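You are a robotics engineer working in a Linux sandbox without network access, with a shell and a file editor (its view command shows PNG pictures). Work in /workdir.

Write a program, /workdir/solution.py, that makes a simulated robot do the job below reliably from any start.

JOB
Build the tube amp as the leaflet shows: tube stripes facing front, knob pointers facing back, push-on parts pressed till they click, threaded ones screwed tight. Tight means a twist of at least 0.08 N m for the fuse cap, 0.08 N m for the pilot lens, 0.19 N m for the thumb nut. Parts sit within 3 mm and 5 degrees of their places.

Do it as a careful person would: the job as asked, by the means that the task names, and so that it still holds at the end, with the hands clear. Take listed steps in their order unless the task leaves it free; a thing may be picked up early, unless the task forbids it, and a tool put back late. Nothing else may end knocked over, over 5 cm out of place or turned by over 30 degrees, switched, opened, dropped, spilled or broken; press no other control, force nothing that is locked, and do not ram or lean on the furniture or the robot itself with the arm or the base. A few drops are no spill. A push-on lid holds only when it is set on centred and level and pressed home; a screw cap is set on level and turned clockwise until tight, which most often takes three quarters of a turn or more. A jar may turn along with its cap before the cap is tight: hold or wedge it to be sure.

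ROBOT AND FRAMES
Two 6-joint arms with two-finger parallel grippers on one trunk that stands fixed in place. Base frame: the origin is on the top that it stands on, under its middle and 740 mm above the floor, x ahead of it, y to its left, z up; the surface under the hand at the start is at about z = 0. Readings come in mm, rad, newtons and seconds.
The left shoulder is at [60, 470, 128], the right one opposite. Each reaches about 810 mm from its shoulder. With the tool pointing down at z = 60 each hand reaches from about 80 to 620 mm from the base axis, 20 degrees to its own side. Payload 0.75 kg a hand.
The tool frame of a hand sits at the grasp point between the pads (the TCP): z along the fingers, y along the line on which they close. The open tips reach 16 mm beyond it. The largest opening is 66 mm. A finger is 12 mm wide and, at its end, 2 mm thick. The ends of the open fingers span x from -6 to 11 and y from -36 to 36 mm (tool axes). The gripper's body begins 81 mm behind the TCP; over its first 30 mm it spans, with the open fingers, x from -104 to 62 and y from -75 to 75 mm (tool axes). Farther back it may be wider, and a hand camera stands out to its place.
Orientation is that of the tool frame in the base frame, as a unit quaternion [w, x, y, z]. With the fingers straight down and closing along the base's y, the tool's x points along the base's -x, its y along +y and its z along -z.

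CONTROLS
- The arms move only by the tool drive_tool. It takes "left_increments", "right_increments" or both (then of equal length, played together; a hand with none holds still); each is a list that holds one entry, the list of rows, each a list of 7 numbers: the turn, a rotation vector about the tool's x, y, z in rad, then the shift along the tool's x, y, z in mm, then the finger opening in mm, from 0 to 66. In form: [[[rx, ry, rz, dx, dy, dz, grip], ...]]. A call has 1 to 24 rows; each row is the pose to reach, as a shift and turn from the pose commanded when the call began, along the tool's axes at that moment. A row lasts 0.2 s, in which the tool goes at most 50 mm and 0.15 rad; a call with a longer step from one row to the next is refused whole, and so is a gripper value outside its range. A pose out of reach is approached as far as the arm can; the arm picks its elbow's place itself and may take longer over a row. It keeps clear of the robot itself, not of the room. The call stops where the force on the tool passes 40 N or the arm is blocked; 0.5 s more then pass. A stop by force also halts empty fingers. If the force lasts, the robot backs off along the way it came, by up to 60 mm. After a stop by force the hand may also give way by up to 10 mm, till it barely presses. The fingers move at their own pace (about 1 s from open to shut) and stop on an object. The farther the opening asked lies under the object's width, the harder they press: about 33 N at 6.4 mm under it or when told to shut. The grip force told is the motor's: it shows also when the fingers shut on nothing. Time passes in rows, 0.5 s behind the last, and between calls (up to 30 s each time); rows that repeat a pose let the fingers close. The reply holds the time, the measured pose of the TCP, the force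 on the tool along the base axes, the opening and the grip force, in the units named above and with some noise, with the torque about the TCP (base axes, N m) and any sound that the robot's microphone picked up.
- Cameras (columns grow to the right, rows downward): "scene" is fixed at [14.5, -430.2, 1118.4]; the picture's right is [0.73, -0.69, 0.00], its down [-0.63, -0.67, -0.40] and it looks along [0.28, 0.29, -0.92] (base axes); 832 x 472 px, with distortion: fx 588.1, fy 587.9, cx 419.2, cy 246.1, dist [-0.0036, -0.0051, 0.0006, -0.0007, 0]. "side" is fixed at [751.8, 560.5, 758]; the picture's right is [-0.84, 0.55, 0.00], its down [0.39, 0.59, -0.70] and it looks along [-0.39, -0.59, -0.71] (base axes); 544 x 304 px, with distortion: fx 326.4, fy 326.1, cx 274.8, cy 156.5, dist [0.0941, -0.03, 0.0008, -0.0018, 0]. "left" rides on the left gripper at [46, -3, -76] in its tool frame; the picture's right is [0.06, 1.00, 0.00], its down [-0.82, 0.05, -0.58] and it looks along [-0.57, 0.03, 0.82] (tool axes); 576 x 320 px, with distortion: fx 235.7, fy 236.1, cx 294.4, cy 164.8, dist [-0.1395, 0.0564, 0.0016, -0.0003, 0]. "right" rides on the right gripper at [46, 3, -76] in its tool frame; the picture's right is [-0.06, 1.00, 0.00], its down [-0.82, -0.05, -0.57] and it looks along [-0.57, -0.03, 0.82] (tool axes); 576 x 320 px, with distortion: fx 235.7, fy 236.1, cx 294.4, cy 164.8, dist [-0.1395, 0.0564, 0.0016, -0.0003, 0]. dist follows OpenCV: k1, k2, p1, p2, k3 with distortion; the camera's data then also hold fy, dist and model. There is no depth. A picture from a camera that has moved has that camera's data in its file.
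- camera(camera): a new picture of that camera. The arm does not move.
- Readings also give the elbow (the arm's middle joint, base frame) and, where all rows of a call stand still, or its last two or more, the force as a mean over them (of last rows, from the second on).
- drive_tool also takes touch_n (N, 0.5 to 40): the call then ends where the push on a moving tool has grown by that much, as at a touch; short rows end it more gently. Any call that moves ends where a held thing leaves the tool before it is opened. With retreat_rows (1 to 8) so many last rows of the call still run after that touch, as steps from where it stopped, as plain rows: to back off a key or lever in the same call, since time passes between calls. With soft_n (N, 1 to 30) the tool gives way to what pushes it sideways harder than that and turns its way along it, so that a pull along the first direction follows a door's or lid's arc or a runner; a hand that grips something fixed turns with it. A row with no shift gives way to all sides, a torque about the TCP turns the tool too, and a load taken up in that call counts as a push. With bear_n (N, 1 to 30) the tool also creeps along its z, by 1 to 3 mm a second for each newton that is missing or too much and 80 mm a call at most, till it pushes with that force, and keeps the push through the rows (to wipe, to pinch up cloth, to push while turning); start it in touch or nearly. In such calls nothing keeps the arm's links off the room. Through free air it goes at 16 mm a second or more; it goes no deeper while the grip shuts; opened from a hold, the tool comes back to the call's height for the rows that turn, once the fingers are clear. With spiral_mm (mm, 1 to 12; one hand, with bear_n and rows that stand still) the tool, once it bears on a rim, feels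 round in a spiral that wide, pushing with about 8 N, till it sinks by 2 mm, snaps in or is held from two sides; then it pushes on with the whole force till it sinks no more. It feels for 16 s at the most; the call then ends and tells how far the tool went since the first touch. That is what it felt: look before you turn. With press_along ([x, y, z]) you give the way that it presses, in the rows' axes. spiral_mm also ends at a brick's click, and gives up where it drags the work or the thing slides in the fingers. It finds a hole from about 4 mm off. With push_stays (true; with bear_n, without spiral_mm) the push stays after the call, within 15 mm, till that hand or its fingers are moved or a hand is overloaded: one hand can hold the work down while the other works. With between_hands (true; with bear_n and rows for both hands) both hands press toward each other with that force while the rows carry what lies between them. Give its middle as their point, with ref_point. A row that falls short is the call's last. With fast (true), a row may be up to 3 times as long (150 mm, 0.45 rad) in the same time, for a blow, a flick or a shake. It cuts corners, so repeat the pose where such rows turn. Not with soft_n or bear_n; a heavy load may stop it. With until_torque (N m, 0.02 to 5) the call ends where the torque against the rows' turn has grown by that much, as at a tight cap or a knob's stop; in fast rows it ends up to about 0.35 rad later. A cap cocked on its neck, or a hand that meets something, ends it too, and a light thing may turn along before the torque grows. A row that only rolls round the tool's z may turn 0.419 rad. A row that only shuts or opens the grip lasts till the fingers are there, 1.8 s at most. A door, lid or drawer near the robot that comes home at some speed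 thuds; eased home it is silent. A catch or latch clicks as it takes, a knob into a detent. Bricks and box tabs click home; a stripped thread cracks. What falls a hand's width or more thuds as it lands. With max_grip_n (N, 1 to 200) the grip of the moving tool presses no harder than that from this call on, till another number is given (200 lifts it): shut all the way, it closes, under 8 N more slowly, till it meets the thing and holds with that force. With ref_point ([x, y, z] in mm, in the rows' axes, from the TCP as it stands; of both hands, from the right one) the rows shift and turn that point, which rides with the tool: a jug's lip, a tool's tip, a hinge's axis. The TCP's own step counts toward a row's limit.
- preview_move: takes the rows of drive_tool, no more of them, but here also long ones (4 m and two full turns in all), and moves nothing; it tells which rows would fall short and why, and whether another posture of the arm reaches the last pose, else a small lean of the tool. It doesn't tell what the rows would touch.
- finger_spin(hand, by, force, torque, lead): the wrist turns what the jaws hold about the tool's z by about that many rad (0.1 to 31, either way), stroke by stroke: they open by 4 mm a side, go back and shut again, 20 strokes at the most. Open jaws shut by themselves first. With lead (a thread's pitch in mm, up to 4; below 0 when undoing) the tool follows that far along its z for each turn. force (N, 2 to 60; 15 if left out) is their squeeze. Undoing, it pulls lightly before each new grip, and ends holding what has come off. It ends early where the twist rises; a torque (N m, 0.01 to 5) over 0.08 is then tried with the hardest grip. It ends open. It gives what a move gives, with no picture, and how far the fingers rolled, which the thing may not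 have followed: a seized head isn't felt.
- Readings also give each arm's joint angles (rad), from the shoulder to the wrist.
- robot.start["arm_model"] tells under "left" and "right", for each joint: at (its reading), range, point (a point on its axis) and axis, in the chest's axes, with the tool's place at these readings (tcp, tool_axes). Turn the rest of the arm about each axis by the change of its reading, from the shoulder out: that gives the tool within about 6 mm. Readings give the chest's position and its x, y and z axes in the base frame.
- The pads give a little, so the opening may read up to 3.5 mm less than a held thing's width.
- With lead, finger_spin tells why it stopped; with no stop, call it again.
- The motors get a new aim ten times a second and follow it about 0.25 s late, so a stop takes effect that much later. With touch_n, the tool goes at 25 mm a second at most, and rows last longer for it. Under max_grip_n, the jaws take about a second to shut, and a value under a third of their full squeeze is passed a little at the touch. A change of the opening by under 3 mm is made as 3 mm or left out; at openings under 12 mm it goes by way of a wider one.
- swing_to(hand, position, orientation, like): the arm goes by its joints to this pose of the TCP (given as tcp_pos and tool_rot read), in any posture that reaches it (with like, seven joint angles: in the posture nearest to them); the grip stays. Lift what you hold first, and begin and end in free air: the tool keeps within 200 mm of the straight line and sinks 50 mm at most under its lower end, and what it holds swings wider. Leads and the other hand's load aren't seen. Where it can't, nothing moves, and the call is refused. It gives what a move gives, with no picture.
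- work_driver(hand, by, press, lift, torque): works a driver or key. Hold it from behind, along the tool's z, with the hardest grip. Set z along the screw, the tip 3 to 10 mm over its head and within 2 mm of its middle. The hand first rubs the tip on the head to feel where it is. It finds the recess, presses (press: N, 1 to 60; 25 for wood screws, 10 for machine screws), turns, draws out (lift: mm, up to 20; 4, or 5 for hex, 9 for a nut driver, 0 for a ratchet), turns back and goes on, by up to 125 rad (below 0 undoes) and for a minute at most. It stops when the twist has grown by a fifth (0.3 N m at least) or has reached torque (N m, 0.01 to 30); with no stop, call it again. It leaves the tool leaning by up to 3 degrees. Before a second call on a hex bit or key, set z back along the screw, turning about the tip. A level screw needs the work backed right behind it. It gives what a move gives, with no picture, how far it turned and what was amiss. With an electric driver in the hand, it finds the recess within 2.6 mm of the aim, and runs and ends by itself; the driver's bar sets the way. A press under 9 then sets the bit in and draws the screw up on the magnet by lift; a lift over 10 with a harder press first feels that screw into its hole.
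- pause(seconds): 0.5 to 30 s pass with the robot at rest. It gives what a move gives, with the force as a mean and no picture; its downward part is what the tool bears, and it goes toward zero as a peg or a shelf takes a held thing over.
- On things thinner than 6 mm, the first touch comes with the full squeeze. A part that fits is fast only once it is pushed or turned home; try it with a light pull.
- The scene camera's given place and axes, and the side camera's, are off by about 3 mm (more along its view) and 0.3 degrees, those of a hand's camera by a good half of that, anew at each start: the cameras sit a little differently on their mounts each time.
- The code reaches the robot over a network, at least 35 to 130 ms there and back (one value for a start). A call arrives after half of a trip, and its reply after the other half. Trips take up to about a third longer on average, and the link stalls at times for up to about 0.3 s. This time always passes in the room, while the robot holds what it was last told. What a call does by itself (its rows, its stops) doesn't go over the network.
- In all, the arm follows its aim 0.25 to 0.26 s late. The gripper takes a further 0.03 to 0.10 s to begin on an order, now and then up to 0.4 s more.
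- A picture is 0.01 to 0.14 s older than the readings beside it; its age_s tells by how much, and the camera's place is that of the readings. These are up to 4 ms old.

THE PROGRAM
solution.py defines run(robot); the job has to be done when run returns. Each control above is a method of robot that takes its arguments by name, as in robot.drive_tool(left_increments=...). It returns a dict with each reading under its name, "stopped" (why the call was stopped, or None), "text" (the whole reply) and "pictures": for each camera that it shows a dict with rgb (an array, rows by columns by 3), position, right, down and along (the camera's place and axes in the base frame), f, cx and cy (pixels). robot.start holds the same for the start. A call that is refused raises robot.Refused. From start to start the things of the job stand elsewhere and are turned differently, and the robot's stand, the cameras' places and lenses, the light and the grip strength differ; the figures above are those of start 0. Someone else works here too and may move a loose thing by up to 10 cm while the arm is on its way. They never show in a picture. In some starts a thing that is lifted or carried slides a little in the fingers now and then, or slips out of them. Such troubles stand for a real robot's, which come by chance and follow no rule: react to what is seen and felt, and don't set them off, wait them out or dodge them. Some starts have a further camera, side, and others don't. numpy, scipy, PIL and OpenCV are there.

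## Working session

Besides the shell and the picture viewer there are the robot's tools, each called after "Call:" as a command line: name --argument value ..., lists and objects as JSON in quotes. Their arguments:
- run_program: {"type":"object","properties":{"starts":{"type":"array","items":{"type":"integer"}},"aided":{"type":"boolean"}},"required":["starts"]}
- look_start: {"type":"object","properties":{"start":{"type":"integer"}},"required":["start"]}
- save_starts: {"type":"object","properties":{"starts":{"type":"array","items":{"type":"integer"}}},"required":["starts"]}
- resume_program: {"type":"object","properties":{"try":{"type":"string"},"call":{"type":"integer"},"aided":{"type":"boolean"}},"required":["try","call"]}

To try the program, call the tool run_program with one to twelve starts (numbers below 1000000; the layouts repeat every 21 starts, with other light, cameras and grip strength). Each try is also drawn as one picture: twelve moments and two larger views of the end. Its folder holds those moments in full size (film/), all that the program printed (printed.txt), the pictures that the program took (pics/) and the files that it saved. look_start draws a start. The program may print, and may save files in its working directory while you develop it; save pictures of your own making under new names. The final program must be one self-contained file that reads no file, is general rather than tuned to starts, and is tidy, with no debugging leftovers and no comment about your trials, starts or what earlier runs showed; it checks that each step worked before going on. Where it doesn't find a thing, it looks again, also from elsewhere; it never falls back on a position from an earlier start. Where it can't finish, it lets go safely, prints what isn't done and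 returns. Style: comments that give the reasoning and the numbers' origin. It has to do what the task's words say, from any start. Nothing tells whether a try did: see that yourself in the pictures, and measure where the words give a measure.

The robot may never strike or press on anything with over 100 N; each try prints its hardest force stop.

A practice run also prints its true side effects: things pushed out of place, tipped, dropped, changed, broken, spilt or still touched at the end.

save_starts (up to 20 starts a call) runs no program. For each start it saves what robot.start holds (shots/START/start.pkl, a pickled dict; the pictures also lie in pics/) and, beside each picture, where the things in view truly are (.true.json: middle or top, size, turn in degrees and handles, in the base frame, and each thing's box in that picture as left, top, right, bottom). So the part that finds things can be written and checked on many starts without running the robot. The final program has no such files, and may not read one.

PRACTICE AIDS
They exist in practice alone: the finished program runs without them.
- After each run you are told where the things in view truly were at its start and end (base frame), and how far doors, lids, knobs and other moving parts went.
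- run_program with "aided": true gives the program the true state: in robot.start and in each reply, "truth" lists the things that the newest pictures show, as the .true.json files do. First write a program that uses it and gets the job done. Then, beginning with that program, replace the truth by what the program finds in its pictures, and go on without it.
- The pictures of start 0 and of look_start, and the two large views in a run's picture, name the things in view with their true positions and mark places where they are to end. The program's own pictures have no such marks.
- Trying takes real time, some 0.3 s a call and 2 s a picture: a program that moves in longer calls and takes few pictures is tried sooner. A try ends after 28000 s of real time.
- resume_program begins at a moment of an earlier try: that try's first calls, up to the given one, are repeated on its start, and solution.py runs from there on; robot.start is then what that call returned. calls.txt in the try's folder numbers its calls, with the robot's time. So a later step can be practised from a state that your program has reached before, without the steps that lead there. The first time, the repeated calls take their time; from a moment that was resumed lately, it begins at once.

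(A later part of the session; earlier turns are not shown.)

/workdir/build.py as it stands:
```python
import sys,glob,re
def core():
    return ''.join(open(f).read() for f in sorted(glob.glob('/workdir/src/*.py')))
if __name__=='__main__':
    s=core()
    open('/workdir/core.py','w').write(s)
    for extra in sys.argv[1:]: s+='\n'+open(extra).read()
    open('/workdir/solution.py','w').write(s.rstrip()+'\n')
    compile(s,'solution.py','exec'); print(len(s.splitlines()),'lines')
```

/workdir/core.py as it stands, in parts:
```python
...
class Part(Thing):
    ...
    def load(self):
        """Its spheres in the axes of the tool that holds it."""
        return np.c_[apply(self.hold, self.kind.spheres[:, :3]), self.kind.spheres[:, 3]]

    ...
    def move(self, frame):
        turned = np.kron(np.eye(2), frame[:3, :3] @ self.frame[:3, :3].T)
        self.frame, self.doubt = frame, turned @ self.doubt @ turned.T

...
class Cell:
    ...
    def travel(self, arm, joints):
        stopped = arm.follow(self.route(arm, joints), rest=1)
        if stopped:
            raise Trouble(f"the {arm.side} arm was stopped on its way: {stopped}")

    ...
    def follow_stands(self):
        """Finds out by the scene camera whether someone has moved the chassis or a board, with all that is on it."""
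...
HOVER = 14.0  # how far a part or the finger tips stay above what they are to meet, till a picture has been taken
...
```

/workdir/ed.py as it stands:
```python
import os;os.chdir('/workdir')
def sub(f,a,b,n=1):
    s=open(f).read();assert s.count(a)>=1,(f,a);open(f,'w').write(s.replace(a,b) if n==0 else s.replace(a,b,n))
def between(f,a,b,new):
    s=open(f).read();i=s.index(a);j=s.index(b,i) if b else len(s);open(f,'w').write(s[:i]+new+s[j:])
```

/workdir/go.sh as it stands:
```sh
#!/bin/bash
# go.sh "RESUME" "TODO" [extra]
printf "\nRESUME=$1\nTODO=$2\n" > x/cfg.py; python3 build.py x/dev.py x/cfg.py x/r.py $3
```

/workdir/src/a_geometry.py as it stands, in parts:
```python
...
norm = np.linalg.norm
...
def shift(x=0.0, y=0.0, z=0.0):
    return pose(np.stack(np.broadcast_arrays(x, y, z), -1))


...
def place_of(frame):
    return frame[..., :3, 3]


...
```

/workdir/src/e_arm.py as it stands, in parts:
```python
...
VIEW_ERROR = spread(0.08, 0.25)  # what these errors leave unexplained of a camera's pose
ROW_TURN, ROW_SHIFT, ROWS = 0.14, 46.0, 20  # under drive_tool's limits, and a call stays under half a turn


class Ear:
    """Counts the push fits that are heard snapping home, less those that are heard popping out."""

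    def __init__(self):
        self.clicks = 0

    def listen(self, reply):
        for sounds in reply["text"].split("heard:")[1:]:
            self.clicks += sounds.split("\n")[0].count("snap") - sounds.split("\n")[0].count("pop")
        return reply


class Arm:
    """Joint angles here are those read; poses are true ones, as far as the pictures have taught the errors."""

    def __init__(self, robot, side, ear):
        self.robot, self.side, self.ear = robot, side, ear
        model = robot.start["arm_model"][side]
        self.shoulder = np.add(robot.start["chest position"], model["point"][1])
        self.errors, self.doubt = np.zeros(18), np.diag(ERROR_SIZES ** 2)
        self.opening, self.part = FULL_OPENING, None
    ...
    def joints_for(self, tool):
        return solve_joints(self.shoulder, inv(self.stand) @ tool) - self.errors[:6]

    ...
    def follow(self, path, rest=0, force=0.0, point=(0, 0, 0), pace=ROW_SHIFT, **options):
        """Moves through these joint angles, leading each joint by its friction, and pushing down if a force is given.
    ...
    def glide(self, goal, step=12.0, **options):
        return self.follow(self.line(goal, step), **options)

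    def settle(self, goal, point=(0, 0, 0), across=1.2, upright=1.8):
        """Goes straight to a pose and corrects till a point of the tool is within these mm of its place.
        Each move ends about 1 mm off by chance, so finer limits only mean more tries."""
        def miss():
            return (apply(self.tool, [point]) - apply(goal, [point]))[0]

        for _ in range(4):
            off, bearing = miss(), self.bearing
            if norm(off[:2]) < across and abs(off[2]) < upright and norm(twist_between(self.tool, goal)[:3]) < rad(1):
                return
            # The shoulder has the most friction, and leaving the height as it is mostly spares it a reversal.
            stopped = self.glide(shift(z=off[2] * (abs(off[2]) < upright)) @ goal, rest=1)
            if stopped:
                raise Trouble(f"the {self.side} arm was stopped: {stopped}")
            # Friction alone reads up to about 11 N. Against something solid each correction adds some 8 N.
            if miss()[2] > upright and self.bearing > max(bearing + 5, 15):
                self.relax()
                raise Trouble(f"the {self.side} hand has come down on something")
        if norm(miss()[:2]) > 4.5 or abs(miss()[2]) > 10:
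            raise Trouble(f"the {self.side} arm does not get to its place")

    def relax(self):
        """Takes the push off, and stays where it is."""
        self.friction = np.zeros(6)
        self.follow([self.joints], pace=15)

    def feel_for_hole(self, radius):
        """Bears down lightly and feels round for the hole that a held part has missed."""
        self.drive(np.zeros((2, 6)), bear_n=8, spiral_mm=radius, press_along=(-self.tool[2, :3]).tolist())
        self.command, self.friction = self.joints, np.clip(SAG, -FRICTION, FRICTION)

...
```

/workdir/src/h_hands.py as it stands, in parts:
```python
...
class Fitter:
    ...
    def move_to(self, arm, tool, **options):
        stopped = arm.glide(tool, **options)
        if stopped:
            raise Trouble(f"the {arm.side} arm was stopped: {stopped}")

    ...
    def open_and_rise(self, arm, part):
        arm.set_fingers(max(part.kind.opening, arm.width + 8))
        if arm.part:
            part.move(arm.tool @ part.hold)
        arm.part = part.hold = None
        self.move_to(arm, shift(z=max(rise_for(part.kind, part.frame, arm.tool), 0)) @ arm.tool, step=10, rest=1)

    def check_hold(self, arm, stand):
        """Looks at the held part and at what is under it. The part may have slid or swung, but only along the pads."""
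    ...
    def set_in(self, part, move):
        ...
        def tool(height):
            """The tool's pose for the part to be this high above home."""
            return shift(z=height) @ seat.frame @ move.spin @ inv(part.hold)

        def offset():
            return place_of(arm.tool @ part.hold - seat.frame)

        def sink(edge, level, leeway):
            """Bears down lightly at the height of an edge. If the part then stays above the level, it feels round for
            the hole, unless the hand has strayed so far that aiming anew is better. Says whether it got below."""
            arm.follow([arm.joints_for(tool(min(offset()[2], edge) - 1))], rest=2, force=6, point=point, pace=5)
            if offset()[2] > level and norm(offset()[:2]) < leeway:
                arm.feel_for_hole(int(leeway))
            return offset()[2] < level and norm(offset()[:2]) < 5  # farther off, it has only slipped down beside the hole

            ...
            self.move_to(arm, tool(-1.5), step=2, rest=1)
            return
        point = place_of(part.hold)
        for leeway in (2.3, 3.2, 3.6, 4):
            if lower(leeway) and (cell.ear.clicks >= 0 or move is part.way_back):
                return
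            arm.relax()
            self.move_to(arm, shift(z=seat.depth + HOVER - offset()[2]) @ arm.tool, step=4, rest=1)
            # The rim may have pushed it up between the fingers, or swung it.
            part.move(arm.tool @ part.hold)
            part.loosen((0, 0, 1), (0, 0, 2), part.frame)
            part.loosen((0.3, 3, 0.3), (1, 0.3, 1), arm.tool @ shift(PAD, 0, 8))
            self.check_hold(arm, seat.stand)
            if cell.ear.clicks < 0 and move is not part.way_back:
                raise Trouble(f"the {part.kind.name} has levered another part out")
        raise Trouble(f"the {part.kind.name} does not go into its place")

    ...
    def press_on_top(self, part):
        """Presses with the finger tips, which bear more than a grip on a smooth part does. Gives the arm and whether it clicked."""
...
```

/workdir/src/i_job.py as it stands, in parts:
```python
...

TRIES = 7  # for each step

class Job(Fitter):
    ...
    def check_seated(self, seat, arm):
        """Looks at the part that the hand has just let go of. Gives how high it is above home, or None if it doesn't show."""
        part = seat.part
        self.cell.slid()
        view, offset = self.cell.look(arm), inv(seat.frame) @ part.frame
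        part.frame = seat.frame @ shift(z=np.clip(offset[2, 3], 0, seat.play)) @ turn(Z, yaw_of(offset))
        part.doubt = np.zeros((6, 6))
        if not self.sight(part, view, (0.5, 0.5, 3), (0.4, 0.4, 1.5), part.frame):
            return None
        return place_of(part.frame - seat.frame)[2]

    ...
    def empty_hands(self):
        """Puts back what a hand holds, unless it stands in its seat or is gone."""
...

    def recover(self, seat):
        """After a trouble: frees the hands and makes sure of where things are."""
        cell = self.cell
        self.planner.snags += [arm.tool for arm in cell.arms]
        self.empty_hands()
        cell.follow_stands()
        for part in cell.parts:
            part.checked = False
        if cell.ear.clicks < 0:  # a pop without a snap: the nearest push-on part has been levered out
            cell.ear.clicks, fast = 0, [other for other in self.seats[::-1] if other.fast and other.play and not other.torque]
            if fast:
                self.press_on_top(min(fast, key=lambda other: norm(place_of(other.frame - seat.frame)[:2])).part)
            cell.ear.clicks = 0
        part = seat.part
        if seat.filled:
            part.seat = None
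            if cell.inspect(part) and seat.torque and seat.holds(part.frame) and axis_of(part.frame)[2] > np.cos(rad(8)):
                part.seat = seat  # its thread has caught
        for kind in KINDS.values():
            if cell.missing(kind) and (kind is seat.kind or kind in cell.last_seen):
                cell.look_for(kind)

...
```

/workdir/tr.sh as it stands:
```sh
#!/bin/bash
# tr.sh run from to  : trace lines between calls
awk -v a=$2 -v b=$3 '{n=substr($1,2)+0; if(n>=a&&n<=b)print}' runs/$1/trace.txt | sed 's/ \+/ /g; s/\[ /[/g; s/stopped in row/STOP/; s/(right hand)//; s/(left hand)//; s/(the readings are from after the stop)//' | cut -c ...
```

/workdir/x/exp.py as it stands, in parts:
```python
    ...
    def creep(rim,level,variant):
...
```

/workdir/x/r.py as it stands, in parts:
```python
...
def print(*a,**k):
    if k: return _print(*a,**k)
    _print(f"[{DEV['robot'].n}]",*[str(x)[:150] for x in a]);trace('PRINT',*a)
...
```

```bash
cd /workdir && ./tr.sh 040_start191 680 733 200
```

```text
[680] look l 
[681] l look_from_best>travel 20 t1512 p[-401.3 -55.3 129.8] w38.3 F[5. -5.3 1.6] Tz-0.03/0.12 
[682] l look_from_best>travel 4 t1514 p[-382.2 -66.8 136. ] w38.3 F[4.6 -5.5 2.3] Tz-0.02/0.14 
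[683] look l 
[683] MATCH v2 0.66 0.69
[683] EXAMINE rectifier v2 [119, 53, 69]
[683] INSPECT rectifier@[306. 306. 66.] ax[-0. -0. 100.] TRUE-est [-0.8 1.1 -0.3] tilt 0/0 yaw -0
[683] PLAN shield left cost 2.3 tilt 45/45 at [-1.7 -0.3 51.8] to seat stroke 0.0
[684] l grip>travel 20 t1520 p[-343.2 197.8 385.6] w38.3 F[1. -0.1 3.4] Tz-0.02/-0.14 
[685] l grip>travel 14 t1523 p[-402.8 29.4 60.8] w38.3 F[8. -1.1 -2.6] Tz-0.06/-0.07 
[686] look l 
[686] SIGHT True 0.77 moved [-2.8 6.5 0.1 -0.2 -0. 0.7] TRUE-est [-0.8 0.4 -0.2] tilt 90/91
[687] l grip>move_to 1 t1524 p[-400.5 26.4 56.9] w38.3 F[7.9 0.2 -3.5] Tz0.02/-0.16 
[688] l grip>move_to 5 t1526 p[-400.1 26.1 28.2] w38.3 F[0.9 1.1 3.4] Tz0.02/-0.16 
[689] l grip>set_fingers 1 t1527 p[-400.4 26.1 27.7] w28.9 F[2.3 0.6 4. ] Tz0.04/-0.17 
[690] l pick>move_to 4 t1528 p[-401.1 25.7 46.6] w28.9 F[-0.3 -1. -8. ] Tz-0.01/0.18 
[691] l set_in>travel 20 t1533 p[-258. 55.3 198.7] w28.9 F[-7.3 6.1 -4. ] Tz-0.03/0.05 
[692] l set_in>travel 20 t1538 p[-11. -69.4 187.7] w28.9 F[0.6 -9.2 3.6] Tz0.01/0.17 
[693] look l tracked
[693] SIGHT True 0.85 moved [0.3 -0.7 0. -0.5 0.9 -1. ] TRUE-est [-2.5 0.8 -0.8] tilt 0/0
[694] l lower>settle 3 t1539 p[-12.1 -62.9 166.5] w28.9 F[-0.1 -2.8 3.6] Tz0.01/0.15 
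[695] l lower>settle 2 t1540 p[-11.3 -65.4 171.8] w28.9 F[-0.7 5.9 -4.4] Tz-0.06/-0.14 
[696] look l tracked
[696] SIGHT True 0.79 moved [-0.2 0.2 0. -1. 0.1 -0.3] TRUE-est [-2.5 0.3 -0.7] tilt 0/1
[697] l lower>settle 2 t1541 p[-11.9 -63.7 170.8] w28.9 F[0.7 -7.2 0.5] Tz0.06/0.09 
[698] l lower>move_to 6 t1543 p[-11.1 -63.9 167.2] w28.9 F[0.6 -9.3 2.8] Tz0.02/0.13 
[699] l lower>sink 6 t1545 p[-11.9 -64.5 162.3] w28.9 F[1.2 3.1 -1.5] Tz0.06/-0.11 
[700] l lower>move_to 13 t1548 p[-12.1 -64.9 126.4] w28.9 F[-0.1 -1.5 3.5] Tz-0.00/0.20 
[701] look l tracked
[701] SIGHT True 0.84 moved [-0. 0. -0. 0.1 0.1 -0.3] TRUE-est [-2. 0. -1.1] tilt 1/0
[702] l lower>move_to 7 t1550 p[-10.1 -63.5 125. ] w28.9 F[-3.3 -9. 13.4] Tz0.14/0.30 
[703] l lower>sink 6 t1552 p[-10.1 -63. 125.2] w28.9 F[-2.6 9.8 11.9] Tz0.08/-0.24 
[704] l set_in>relax 2 t1553 p[-10.2 -62.6 125.1] w28.9 F[-3.7 7.1 4.5] Tz0.03/-0.08 
[705] l set_in>move_to 16 t1557 p[-11.4 -60. 169.7] w28.9 F[1. -0.2 -5.7] Tz0.01/-0.17 
[706] look l tracked
[706] SIGHT True 0.78 moved [-0.2 1.2 0. -2. -0.2 -0.2] TRUE-est [-2.5 0.1 -0. ] tilt 2/2
[707] l lower>settle 2 t1558 p[-11. -65. 173.6] w28.9 F[2.7 -19.1 2.7] Tz0.04/0.13 
[708] look l tracked
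[708] SIGHT True 0.75 moved [0. -0.2 0. -0.5 -0. 0.3] TRUE-est [-3. -0.4 -0.1] tilt 0/1
[709] l lower>move_to 8 t1561 p[-11.6 -64.6 164.9] w28.9 F[1.5 -17.8 2.1] Tz0.06/0.15 
[710] l lower>move_to 14 t1564 p[-12. -62.8 133.9] w28.9 F[-1.6 -1.7 2.9] Tz0.00/0.17 
[711] l lower>settle 2 t1565 p[-11.9 -64.3 125.3] w28.9 F[0. 9.8 0.1] Tz0.00/-0.17 
[712] l lower>settle 2 t1566 p[-10. -63. 127.4] w28.9 F[-0.4 3.6 -5.4] Tz0.02/-0.12 
[713] look l tracked
[713] SIGHT True 0.74 moved [0.1 0.1 -0. 0.2 0.1 0. ] TRUE-est [-2.8 -0.4 -0.1] tilt 1/0
[714] l lower>settle 2 t1568 p[-11.1 -64. 126. ] w28.9 F[2.1 -15.3 -0.1] Tz0.07/-0.20 
[715] l lower>move_to 6 t1569 p[-12.1 -65.1 125.1] w28.9 F[0.5 -13.9 6.2] Tz0.04/0.22 
[716] l lower>sink 10 t1572 p[-11.4 -65.2 125.1] w28.9 F[-3. 15. 8.3] Tz0.11/-0.11 
[717] l sink>feel_for_hole 2 {'bear_n': 8, 'spiral_mm': 3, 'press_along': [0.7, 0.01, 0.71]} t1585 p[-15.9 -72.9 116.5] w28.9 F[1.7 -0.4 -1.3] Tz-0.03/0.02 the left tool went since the first touch: [-
[718] l set_in>relax 1 t1585 p[-15.6 -72.2 117.4] w28.6 F[-0.1 7.5 -3.9] Tz-0.01/-0.15 
[719] l set_in>move_to 18 t1590 p[-15.2 -71.9 185.6] w28.6 F[1.4 0.8 -5.3] Tz-0.01/-0.15 
[720] look l tracked
[720] SIGHT True 0.74 moved [-1.8 -11.6 -0.3 9.6 -1.6 2.4] TRUE-est [-2.5 0.2 1.4] tilt 13/12
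[720] SET_IN TROUBLE the shield has levered another part out
[720] FILL TROUBLE the shield has levered another part out
[720] PRINT Trouble: the shield has levered another part out.
[721] l empty_hands>relax 1 t1591 p[-15. -72.3 186.4] w28.6 F[0.7 -2.6 -1. ] Tz0.05/-0.03 
[722] l set_in>travel 20 t1596 p[-258.6 57. 186.6] w28.6 F[10.6 -7.6 3.4] Tz-0.09/0.05 
[723] l set_in>travel 20 t1600 p[-402.1 25.8 44.3] w28.6 F[1.8 1.2 3.7] Tz-0.05/-0.06 
[724] l set_in>travel 1 t1601 p[-401.7 25.4 43.3] w28.6 F[1.6 0.6 4.4] Tz-0.02/-0.16 
[725] look l 
[725] SIGHT True 0.86 moved [-0.3 -0.1 0.6 0.3 0.6 0.4] TRUE-est [-0.6 0.2 0.3] tilt 91/91
[726] l set_in>move_to 3 t1602 p[-401.5 28.5 36.7] w28.6 F[-15.4 4.4 27.1] Tz-0.99/0.84 
[727] l set_in>move_to 8 t1604 p[-401.5 29.5 36.6] w28.6 F[-0.5 0.6 5.5] Tz-0.05/0.04 STOP 4 : the force on the tool passed its limit at 40 N 
[727] SET_IN TROUBLE the left arm was stopped: STOP 4 : the force on the tool passed its limit at 40 N ; the commanded pose is now the measured one
[727] PRINT Trouble: the left arm was stopped: STOP 4 : the force on the tool passed its limit at 40 N ; the commanded pose is now the measured one.
[728] l empty_hands>relax 1 t1604 p[-401.5 29.6 36.4] w28.6 F[-0.5 -0.3 -3.8] Tz-0.13/0.08 
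[729] l set_in>travel 2 t1605 p[-401.9 28.7 42.3] w28.6 F[-1.6 0.2 -6.7] Tz-0.05/0.21 
[730] look l 
[730] SIGHT True 0.89 moved [0. -0. 0.3 0.1 0.4 0.2] TRUE-est [-0.7 0.7 0.9] tilt 89/89
[731] l set_in>move_to 3 t1607 p[-401.1 29.1 36.7] w28.6 F[-1.3 4. 20.2] Tz-0.23/-0.03 
[732] l set_in>move_to 8 t1609 p[-401.5 30.6 37. ] w28.6 F[-0.9 -1.6 4.7] Tz-0.07/0.13 STOP 6 : the force on the tool passed its limit at 40 N 
[732] SET_IN TROUBLE the left arm was stopped: STOP 6 : the force on the tool passed its limit at 40 N ; the commanded pose is now the measured one
[732] PRINT Trouble: the left arm was stopped: STOP 6 : the force on the tool passed its limit at 40 N ; the commanded pose is now the measured one.
[733] l empty_hands>relax 1 t1610 p[-401.6 30.7 36.9] w28.6 F[0.3 0.5 -5.2] Tz-0.05/-0.02 
```

```bash
cd /workdir && cat > t102.py <<'E'
import glob,pickle,collections,sys
C=collections.Counter()
for run in sorted(glob.glob('runs/0[34]*')):
    try: d=pickle.load(open(run+'/log.pkl','rb'))
    except Exception: continue
    if run[5:8] in('042','041'): continue
    for m in d.get('mot',[]):
        if 'pop' in m['text']:
            h=m['text'].split('heard:')[-1][:60]
            C[('>'.join(m['tag'].split('>')[-2:]),'snap' in m['text'])]+=1
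            if 'snap' in m['text'] or 'press' in m['tag']: print(run,m['n'],m['tag'][-50:],h)
for k,v in C.most_common(): print(k,v)
E
python3 t102.py; grep -n "_TOP *=\|_TOP," src/*.py | head
```

```text
('sink>feel_for_hole', False) 12
('pick>move_to', False) 5
('lower>move_to', False) 4
('lower>sink', False) 4
('set_in>settle', False) 2
('set_in>relax', False) 1
('set_in>move_to', False) 1
src/d_shapes.py:109:FUSE_TOP, LENS_TOP, SHAFT_TOP, SMALL_TOP, CLAMP_TOP, OCTAL_TOP = 79.0, 66.0, 70.0, 64.5, 68.0, 71.0
src/d_shapes.py:110:POST_TOP, STUD_TOP = 160.0, 180.0
src/d_shapes.py:114:    + [ring(*at, SMALL_TOP, 12.1, -1) for at in SMALL_AT] + [ring(*at, SMALL_TOP - 1, 6.2, 1, 20) for at in SMALL_AT]
src/d_shapes.py:115:    + [ring(*at, CLAMP_TOP, 15.7, 1, 36) for at in CLAMPS_AT]
src/d_shapes.py:116:    + [ring(*FUSE_AT, FUSE_TOP, 8.9, 0, 20), ring(*LENS_AT, LENS_TOP - 0.4, 10, 0, 20), ring(*LENS_AT, LENS_TOP, 7.5, 0, 20),
src/d_shapes.py:126:    + [cylinder(*at, (PLATE, POST_TOP), 7) for at in POSTS_AT] + [cylinder(*at, (POST_TOP, STUD_TOP), 3) for at in POSTS_AT]
src/d_shapes.py:132:BOARD_TOP = 8.0
src/d_shapes.py:136:TUBE_BOARD = Printed([rectangle(126, 99, BOARD_TOP, 0, 30)] + [ring(*at, 16.3, r, 0, 10) for at in SMALL_RINGS for r in (6.3, 13.4)]
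src/d_shapes.py:139:KNOB_BOARD = Printed([rectangle(126, 99, BOARD_TOP, 0, 30), ring(*FUSE_RING, 30, 8.9, 0, 20), ring(*FUSE_RING, 30, 3.7, 0, 10),
src/e_things.py:249:            ("guard", [(0, 0)], POST_TOP, [STUD_TOP], 0, 0),
```

```bash
cd /workdir && ./tr.sh 042_start181 783 812 210; grep -n "small tube" src/d_shapes.py
```

```text
[783] l exp_set_in>feel_for_hole 2 {'bear_n': 8, 'spiral_mm': 1.5, 'press_along': [-0.92, 0.0, 0.38]} t1653 p[-55.7 -68.6 84.5] w28.6 F[1.1 -1.3 -1.2] Tz0.15/-0.10 the left tool went since the first touch: [0.3
[783] EXP A SPIRAL1.5(-0.7 1.9 -0.8) SNAP (2.1 -0.7 22.4)(1.6 2.6 25.3)(-0.9 -1.1 19.9)(0.1 1.2 14.0)(0.5 -1.3 11.4)(-0.5 -1.1 9.1)(0.2 1.8 7.3)(-0.2 1.3 6.5)(-0.2 1.2 6.6)
[784] l push_on>press 7 t1655 p[-55.8 -68.5 84.7] w28.5 F[3.4 -20.1 8. ] Tz0.12/0.14 
[785] l push_on>press 7 t1657 p[-55.8 -68.5 84.7] w28.5 F[6.4 -5.8 16. ] Tz0.07/-0.36 
[786] l push_on>press 7 t1659 p[-55.8 -68.6 84.7] w28.5 F[5. -12.5 26.7] Tz0.12/0.09 
[787] l push_on>press 4 t1660 p[-55.8 -68.7 84.2] w28.5 F[3.8 -10.7 31.7] Tz0.16/-0.01 
[788] l push_on>press 4 t1662 p[-55.5 -71.3 69.1] w28.5 F[7.2 -6.6 32.2] Tz-0.09/-0.46 
[789] l press>relax 8 t1664 p[-55.4 -71. 69.2] w28.5 F[1.7 -4.1 -4.1] Tz0.08/0.10 
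[789] PRESS False rel[2.3 -3. -16.7] tilt1.8 yaw80
[790] l open_and_rise>set_fingers 1 t1665 p[-55.5 -71. 69.4] w38.6 F[0.6 -3.3 -3.3] Tz0.04/-0.06 
[791] l open_and_rise>move_to 7 t1667 p[-55.3 -71.2 123.5] w38.6 F[0.8 1.9 -4.5] Tz-0.02/-0.27 
[792] look l tracked
[792] SIGHT True 0.93 moved [0.2 0.1 2.6 -0.4 -0.2 1.5] rel[0.1 0.1 0.5] tilt0.2 yaw80 TRUE-est [-1.2 0.2 -0.5] tilt 0/0
[792] CHECK_SEATED 0.5 rel[0.1 0.1 0.5] tilt0.2 yaw80 TRUE-est [-1.2 0.2 -0.5] tilt 0/0
[792] PLAN_PRESS left tilt 0
[793] l press_on_top>travel 20 t1672 p[-71. -56.1 167.9] w16.5 F[0.8 -9.1 2.7] Tz0.00/0.07 heard: pop | STOP 10 : the held thing left the tool
[793] FILL TROUBLE the left arm was stopped on its way: STOP 10 : the held thing left the tool; the commanded pose is now the measured one
[793] PRINT Trouble: the left arm was stopped on its way: STOP 10 : the held thing left the tool; the commanded pose is now the measured one.
[794] l park>travel 20 t1676 p[-507. 75.6 307. ] w16.5 F[10.3 -2.8 5.2] Tz0.00/-0.10 
[795] l park>travel 16 t1680 p[-643. -119.1 300.8] w16.5 F[5.8 3.4 6. ] Tz-0.03/0.03 
[796] PLAN_PRESS TROUBLE no arm can press on the small tube
[796] PRINT Trouble: no arm can press on the small tube.
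[798] r look_from_best>travel 20 t1689 p[425.2 66.6 271.8] w31.8 F[-0.2 0.2 4.1] Tz0.02/-0.13 
[799] r look_from_best>travel 20 t1693 p[199.3 102.9 236.7] w31.8 F[1.4 0.4 4.7] Tz0.06/-0.21 
[800] r look_from_best>travel 20 t1698 p[-20.1 -94. 126.3] w31.8 F[1.2 1.2 2.9] Tz0.05/0.04 
[801] r look_from_best>travel 1 t1699 p[-20.1 -94.5 125.2] w31.8 F[0.9 0.3 3.1] Tz0.06/0.03 
[802] look r tracked
[803] r look_from_best>travel 18 t1703 p[-90.7 -103.6 128.7] w31.8 F[-1.1 3.9 3. ] Tz0.01/-0.18 
[804] look r tracked
[804] MATCH v2 0.91 1.00
[804] EXAMINE shield v2 [161, 70, 100]
[804] INSPECT shield@[260. -22. 89.] ax[0. -0. 100.] TRUE-est [-1.1 -0.1 0.2] tilt 0/0
[804] SEAT 9 shield
[805] r look_from_best>travel 3 t1706 p[-89.3 -109.3 123.6] w31.8 F[1.4 8. -0.3] Tz0.02/0.00 
[806] look r tracked
[807] r look_from_best>travel 20 t1711 p[-34.1 -113.6 105. ] w31.8 F[-1. 2.2 3.3] Tz0.01/0.13 
[808] r look_from_best>travel 1 t1712 p[-34.1 -113.7 103.4] w31.8 F[-1.3 0.3 2.8] Tz0.04/0.04 
[809] look r 
[809] MATCH v2 0.96 1.00
[809] EXAMINE shield v2 [169, 73, 100]
[809] INSPECT shield@[260. -22. 89.] ax[-0. -0. 100.] TRUE-est [-1. 0.2 0.2] tilt 0/0
[809] PLAN shield right cost 0.2 tilt 15/15 at [0.1 0.6 47.6] to seat stroke 1.0
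[810] r grip>travel 20 t1719 p[-15. -49.1 168.9] w38.7 F[-2.1 -11.4 -2.2] Tz-0.03/0.16 
[811] r grip>travel 14 t1723 p[-58.5 -59.7 151. ] w38.7 F[0.1 0.1 3.6] Tz0.01/-0.01 
[812] look r tracked
[812] SIGHT True 0.92 moved [-0.1 -0.2 -1.2 -0.3 0.2 -0.1] TRUE-est [-0.7 0. 0.2] tilt 0/0
175:    "small tube": Turned([(0, 1), (14, 1), (14, 9.3), (14.5, 9.3), (14.5, 5.1), (43.6, 5.1), (43.6, 10.3), *SMALL_DOME, (54.7, 0)],
```

```bash
cd /workdir && for f in runs/03[5-9]*/trace.txt runs/040*/trace.txt; do grep -A14 "PLAN_PRESS" $f | grep "\] PRESS \|PLAN_PRESS TROUBLE" | sed "s#^#$(basename $(dirname $f)) #"; done | cut -c1-90 | awk '{print $1,$3,$4}' | sort | uniq -c; sed -n 170,190p src/d_shapes.py
```

```text
      1 035_start118 PRESS True
      1 036_start130 PRESS True
      1 036_start141 PRESS False
      1 038_start162 PRESS True
      1 038_start166 PRESS True
      1 039_start170 PRESS False
      1 039_start173 PRESS True
      1 039_start174 PRESS True
      1 040_start178 PRESS True
      7 040_start181 PRESS True
      1 040_start182 PRESS True
                         paints=[(*at, "green") for at in LENS_DOME] + [(3, 6, "glint"), (12, 11.7, "glint")]),
    "knob": Turned([(0, 12.5), (2, 12.5), (2, 10.9), (18, 10.3)], [(0, 3.2), (1, 12.5), (18, 10.3)],
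                   paints=[(0, 8, "dark"), (1, 12.5, "dark"), (7, 10.7, "dark"), (13, 10.5, "dark"), (18, 7, "grey")],
                   # So many points, because the pointer's edges are far clearer than the black outline.
                   mark=[line((1.3, 1.5, 18.7), (1.3, 10, 18.7), -1, 100), line((-1.3, 10, 18.7), (-1.3, 1.5, 18.7), -1, 100)]),
    "small tube": Turned([(0, 1), (14, 1), (14, 9.3), (14.5, 9.3), (14.5, 5.1), (43.6, 5.1), (43.6, 10.3), *SMALL_DOME, (54.7, 0)],
                         [(14.5, 9.3), (14.5, 5.1), (43.6, 10.3)], SMALL_DOME, (7, 45, 10.5),
                         [(z, 5.1, "dark") for z in (19, 26, 33)] + [(52.5, 4, "grey")]),
    "shield": Turned([(0, 14.8), (10, 14.8), (13, 14.3), (60.2, 14.3), (62, 13)], [(0, 14.8), (0, 13.5), (62, 13), (62, 6.7)],
                     [(60.2, 14.3)], paints=[(z, 14.3, "red") for z in (15, 31, 47)] + [(62, 10, "red")]),
    "capacitor": Turned(CAN, [(76, 10.4)], CAN, paints=[(z, 13.5, "blue") for z in (15, 38, 61)] + [(0, 6, "blue"), (76, 6, "grey")]),
    "power tube": octal_tube(92, "dark"),
    "rectifier": octal_tube(84, "orange"),
    "guard": Printed([rectangle(118, 23, 8, 0, 20)] + [ring(x, 0, 8, 3.6, 0, 14) for x in (-104, 104)]
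                     + [line((x + 2.6 * side, -14 * side, 8.4), (x + 2.6 * side, 14 * side, 8.4), -1, 4)
                        for x in np.arange(-78, 79, GUARD_PITCH) for side in (-1, 1)]),
    "thumb nut": Turned([(0, 7), (4, 7), (4, 12.8), (14, 12.8)], [(0, 3.1), (0, 7), (4, 12.8), (14, 12.8), (14, 3.1)],
                        paints=[(4, 10, "brass"), (9, 12.8, "brass"), (14, 10, "brass"), (14, 6, "brass")]),
}
```

```bash
cd /workdir && cp -r src /tmp/src_040 && cat > /tmp/e.py <<'E'
import sys;sys.path.insert(0,'/workdir')
from ed import *
between('src/e_arm.py','class Ear:','class Arm:','''class Ear:
    """Counts the push fits that are heard popping out, and as clicks those heard snapping home less the pops."""

    def __init__(self):
        self.clicks = self.pops = 0

    def listen(self, reply):
        sounds = " ".join(rest.split("\\n")[0] for rest in reply["text"].split("heard:")[1:])
        self.pops += sounds.count("pop")
        self.clicks += sounds.count("snap") - sounds.count("pop")
        return reply


''')
sub('src/h_hands.py','''        if arm.part:
            part.move(arm.tool @ part.hold)
        arm.part = part.hold = None
''','''        if arm.part:
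            part.move(arm.tool @ part.hold)
        if part.seat:  # it can't be below home: a hard press has made the fingers slide down it
            part.move(shift(z=max(place_of(part.seat.frame - part.frame)[2], 0)) @ part.frame)
        arm.part = part.hold = None
''')
between('src/h_hands.py','        def sink(edge','            # The rim may have pushed','''        def creep(rim, level):
            """Comes down in short steps, each aimed anew, for a long one ends up to 3 mm aside if the rim holds the part
            back. Ends below the level, or where the part lags by more than a sticking joint would make it."""
            lag = 0
            for _ in range(12):
                before = offset()[2]
                step = np.clip((before - rim) / 2.5, 2, 6)
                self.move_to(arm, tool(before - step), step=2, rest=1)
                lag = max(lag + offset()[2] - (before - step), 0) * (offset()[2] < rim + 2.5)
                if offset()[2] < level or lag > 2.5 or arm.bearing > SOLID:
                    return

        def sink(level, radius):
            """Feels round for the hole if the part is above the level, unless the hand has strayed so far that aiming
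            anew is better. Says whether it got below."""
            if offset()[2] > level and norm(offset()[:2]) < radius + 0.8:
                arm.feel_for_hole(radius)
            return offset()[2] < level and norm(offset()[:2]) < 5  # farther off, it has only slipped down beside the hole

        def lower(radius):
            """Goes past each rim and on to the bottom. Says whether the part got there."""
            for rim in seat.rims:
                self.move_to(arm, tool(rim + 8), step=3, rest=1)
                self.check_hold(arm, seat.stand)
                inside = max(rim - 3.5, seat.play + 1.5)  # the chamfers let it sink by up to 2.6 mm beside the hole
                creep(rim, inside)
                if not sink(inside, radius):
                    return False
            if offset()[2] > seat.play + 1:
                self.move_to(arm, tool(seat.play), step=3, rest=1)
            arm.follow([arm.joints_for(tool(min(offset()[2], seat.play) - 1))], rest=2, force=6, point=place_of(part.hold), pace=5)
            return sink(min(inside, seat.play + 3), radius + 1)

        cell.travel(arm, arm.joints_for(tool(seat.depth + HOVER)))
        self.check_hold(arm, seat.stand)
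        if not seat.depth:
            # If the part has swung in the fingers the hand may come down first. The part then falls the last few mm.
            if not arm.glide(tool(4), step=6) and arm.bearing < SOLID:
                arm.glide(tool(-1.5), step=2, rest=1)
            return
        for radius in (1.5, 2, 3, 3):  # the least first: a shield has 2 mm of room round its tube, and then levers it out
            pops = cell.ear.pops
            if lower(radius) and (cell.ear.clicks >= 0 and cell.ear.pops == pops or move is part.way_back):
                return
            arm.relax()
            self.move_to(arm, shift(z=seat.depth + HOVER - offset()[2]) @ arm.tool, step=4, rest=1)
''')
sub('src/e_arm.py','''            # Friction alone reads up to about 11 N. Against something solid each correction adds some 8 N.
            if miss()[2] > upright and self.bearing > max(bearing + 5, 15):''','''            # Against something solid each correction adds some 8 N.
            if miss()[2] > upright and self.bearing > max(bearing + 5, SOLID):''')
sub('src/e_arm.py','''ROW_TURN, ROW_SHIFT''','''SOLID = 15.0  # N: the hand has come down on something, for friction alone reads up to about 11
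ROW_TURN, ROW_SHIFT''')
sub('src/i_job.py','TRIES = 7  # for each step','TRIES = 12  # for each step')
between('src/i_job.py','    def recover(self, seat):','        part = seat.part\n        if seat.filled:','''    def press_again(self, near):
        """After a pop without a snap: presses the push-on parts round this seat till the one that was levered out clicks."""
        ear, pushed = self.cell.ear, [seat for seat in self.seats[::-1] if seat.fast and seat.play and not seat.torque]
        suspects = sorted(pushed, key=lambda seat: norm(place_of(seat.frame - near.frame)[:2]))[:3]
        for seat in 2 * suspects:
            if ear.clicks < 0:
                with suppress(Trouble):
                    self.press_on_top(seat.part)
        if suspects and ear.clicks < 0:
            suspects[0].fast = False
        ear.clicks = 0

    def recover(self, seat):
        """After a trouble: frees the hands and makes sure of where things are."""
        cell = self.cell
        self.planner.snags += [arm.tool for arm in cell.arms]
        self.empty_hands()
        cell.follow_stands()
        for part in cell.parts:
            part.checked = False
        if cell.ear.clicks < 0:
            self.press_again(seat)
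''')
E
python3 /tmp/e.py; sed -n 1,30p src/a_geometry.py
```

```text
"""Builds the tube amp of the leaflet with two arms.

Units are mm, rad, N and s. A pose is a 4 x 4 matrix; "world" is the base frame as the cameras see it.
"""
import itertools
from dataclasses import dataclass, field

import cv2
import numpy as np
from scipy.linalg import block_diag
from scipy.spatial.transform import Rotation

# ------------------------------------------------------------------------------------------------
# Geometry
# ------------------------------------------------------------------------------------------------

X, Y, Z = np.eye(3)
rad = np.radians
norm = np.linalg.norm
inv = np.linalg.inv


class Trouble(Exception):
    """A step did not work; its caller may try it again in another way."""


def unit(v):
    return v / np.maximum(norm(v, axis=-1, keepdims=True), 1e-12)
```

```bash
cd /workdir && python3 - <<'E'
import sys;sys.path.insert(0,'/workdir')
from ed import *
sub('src/a_geometry.py','import itertools\n','import itertools\nfrom contextlib import suppress\n')
E
python3 build.py && time python3 fake.py 119 2>&1 | tail -5; ./go.sh None None
```

```text
2290 lines
119
   83s calls 778 rows 6028 pics 176
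2436 lines
real	1m24.373s
user	1m23.033s
sys	0m0.593s
```

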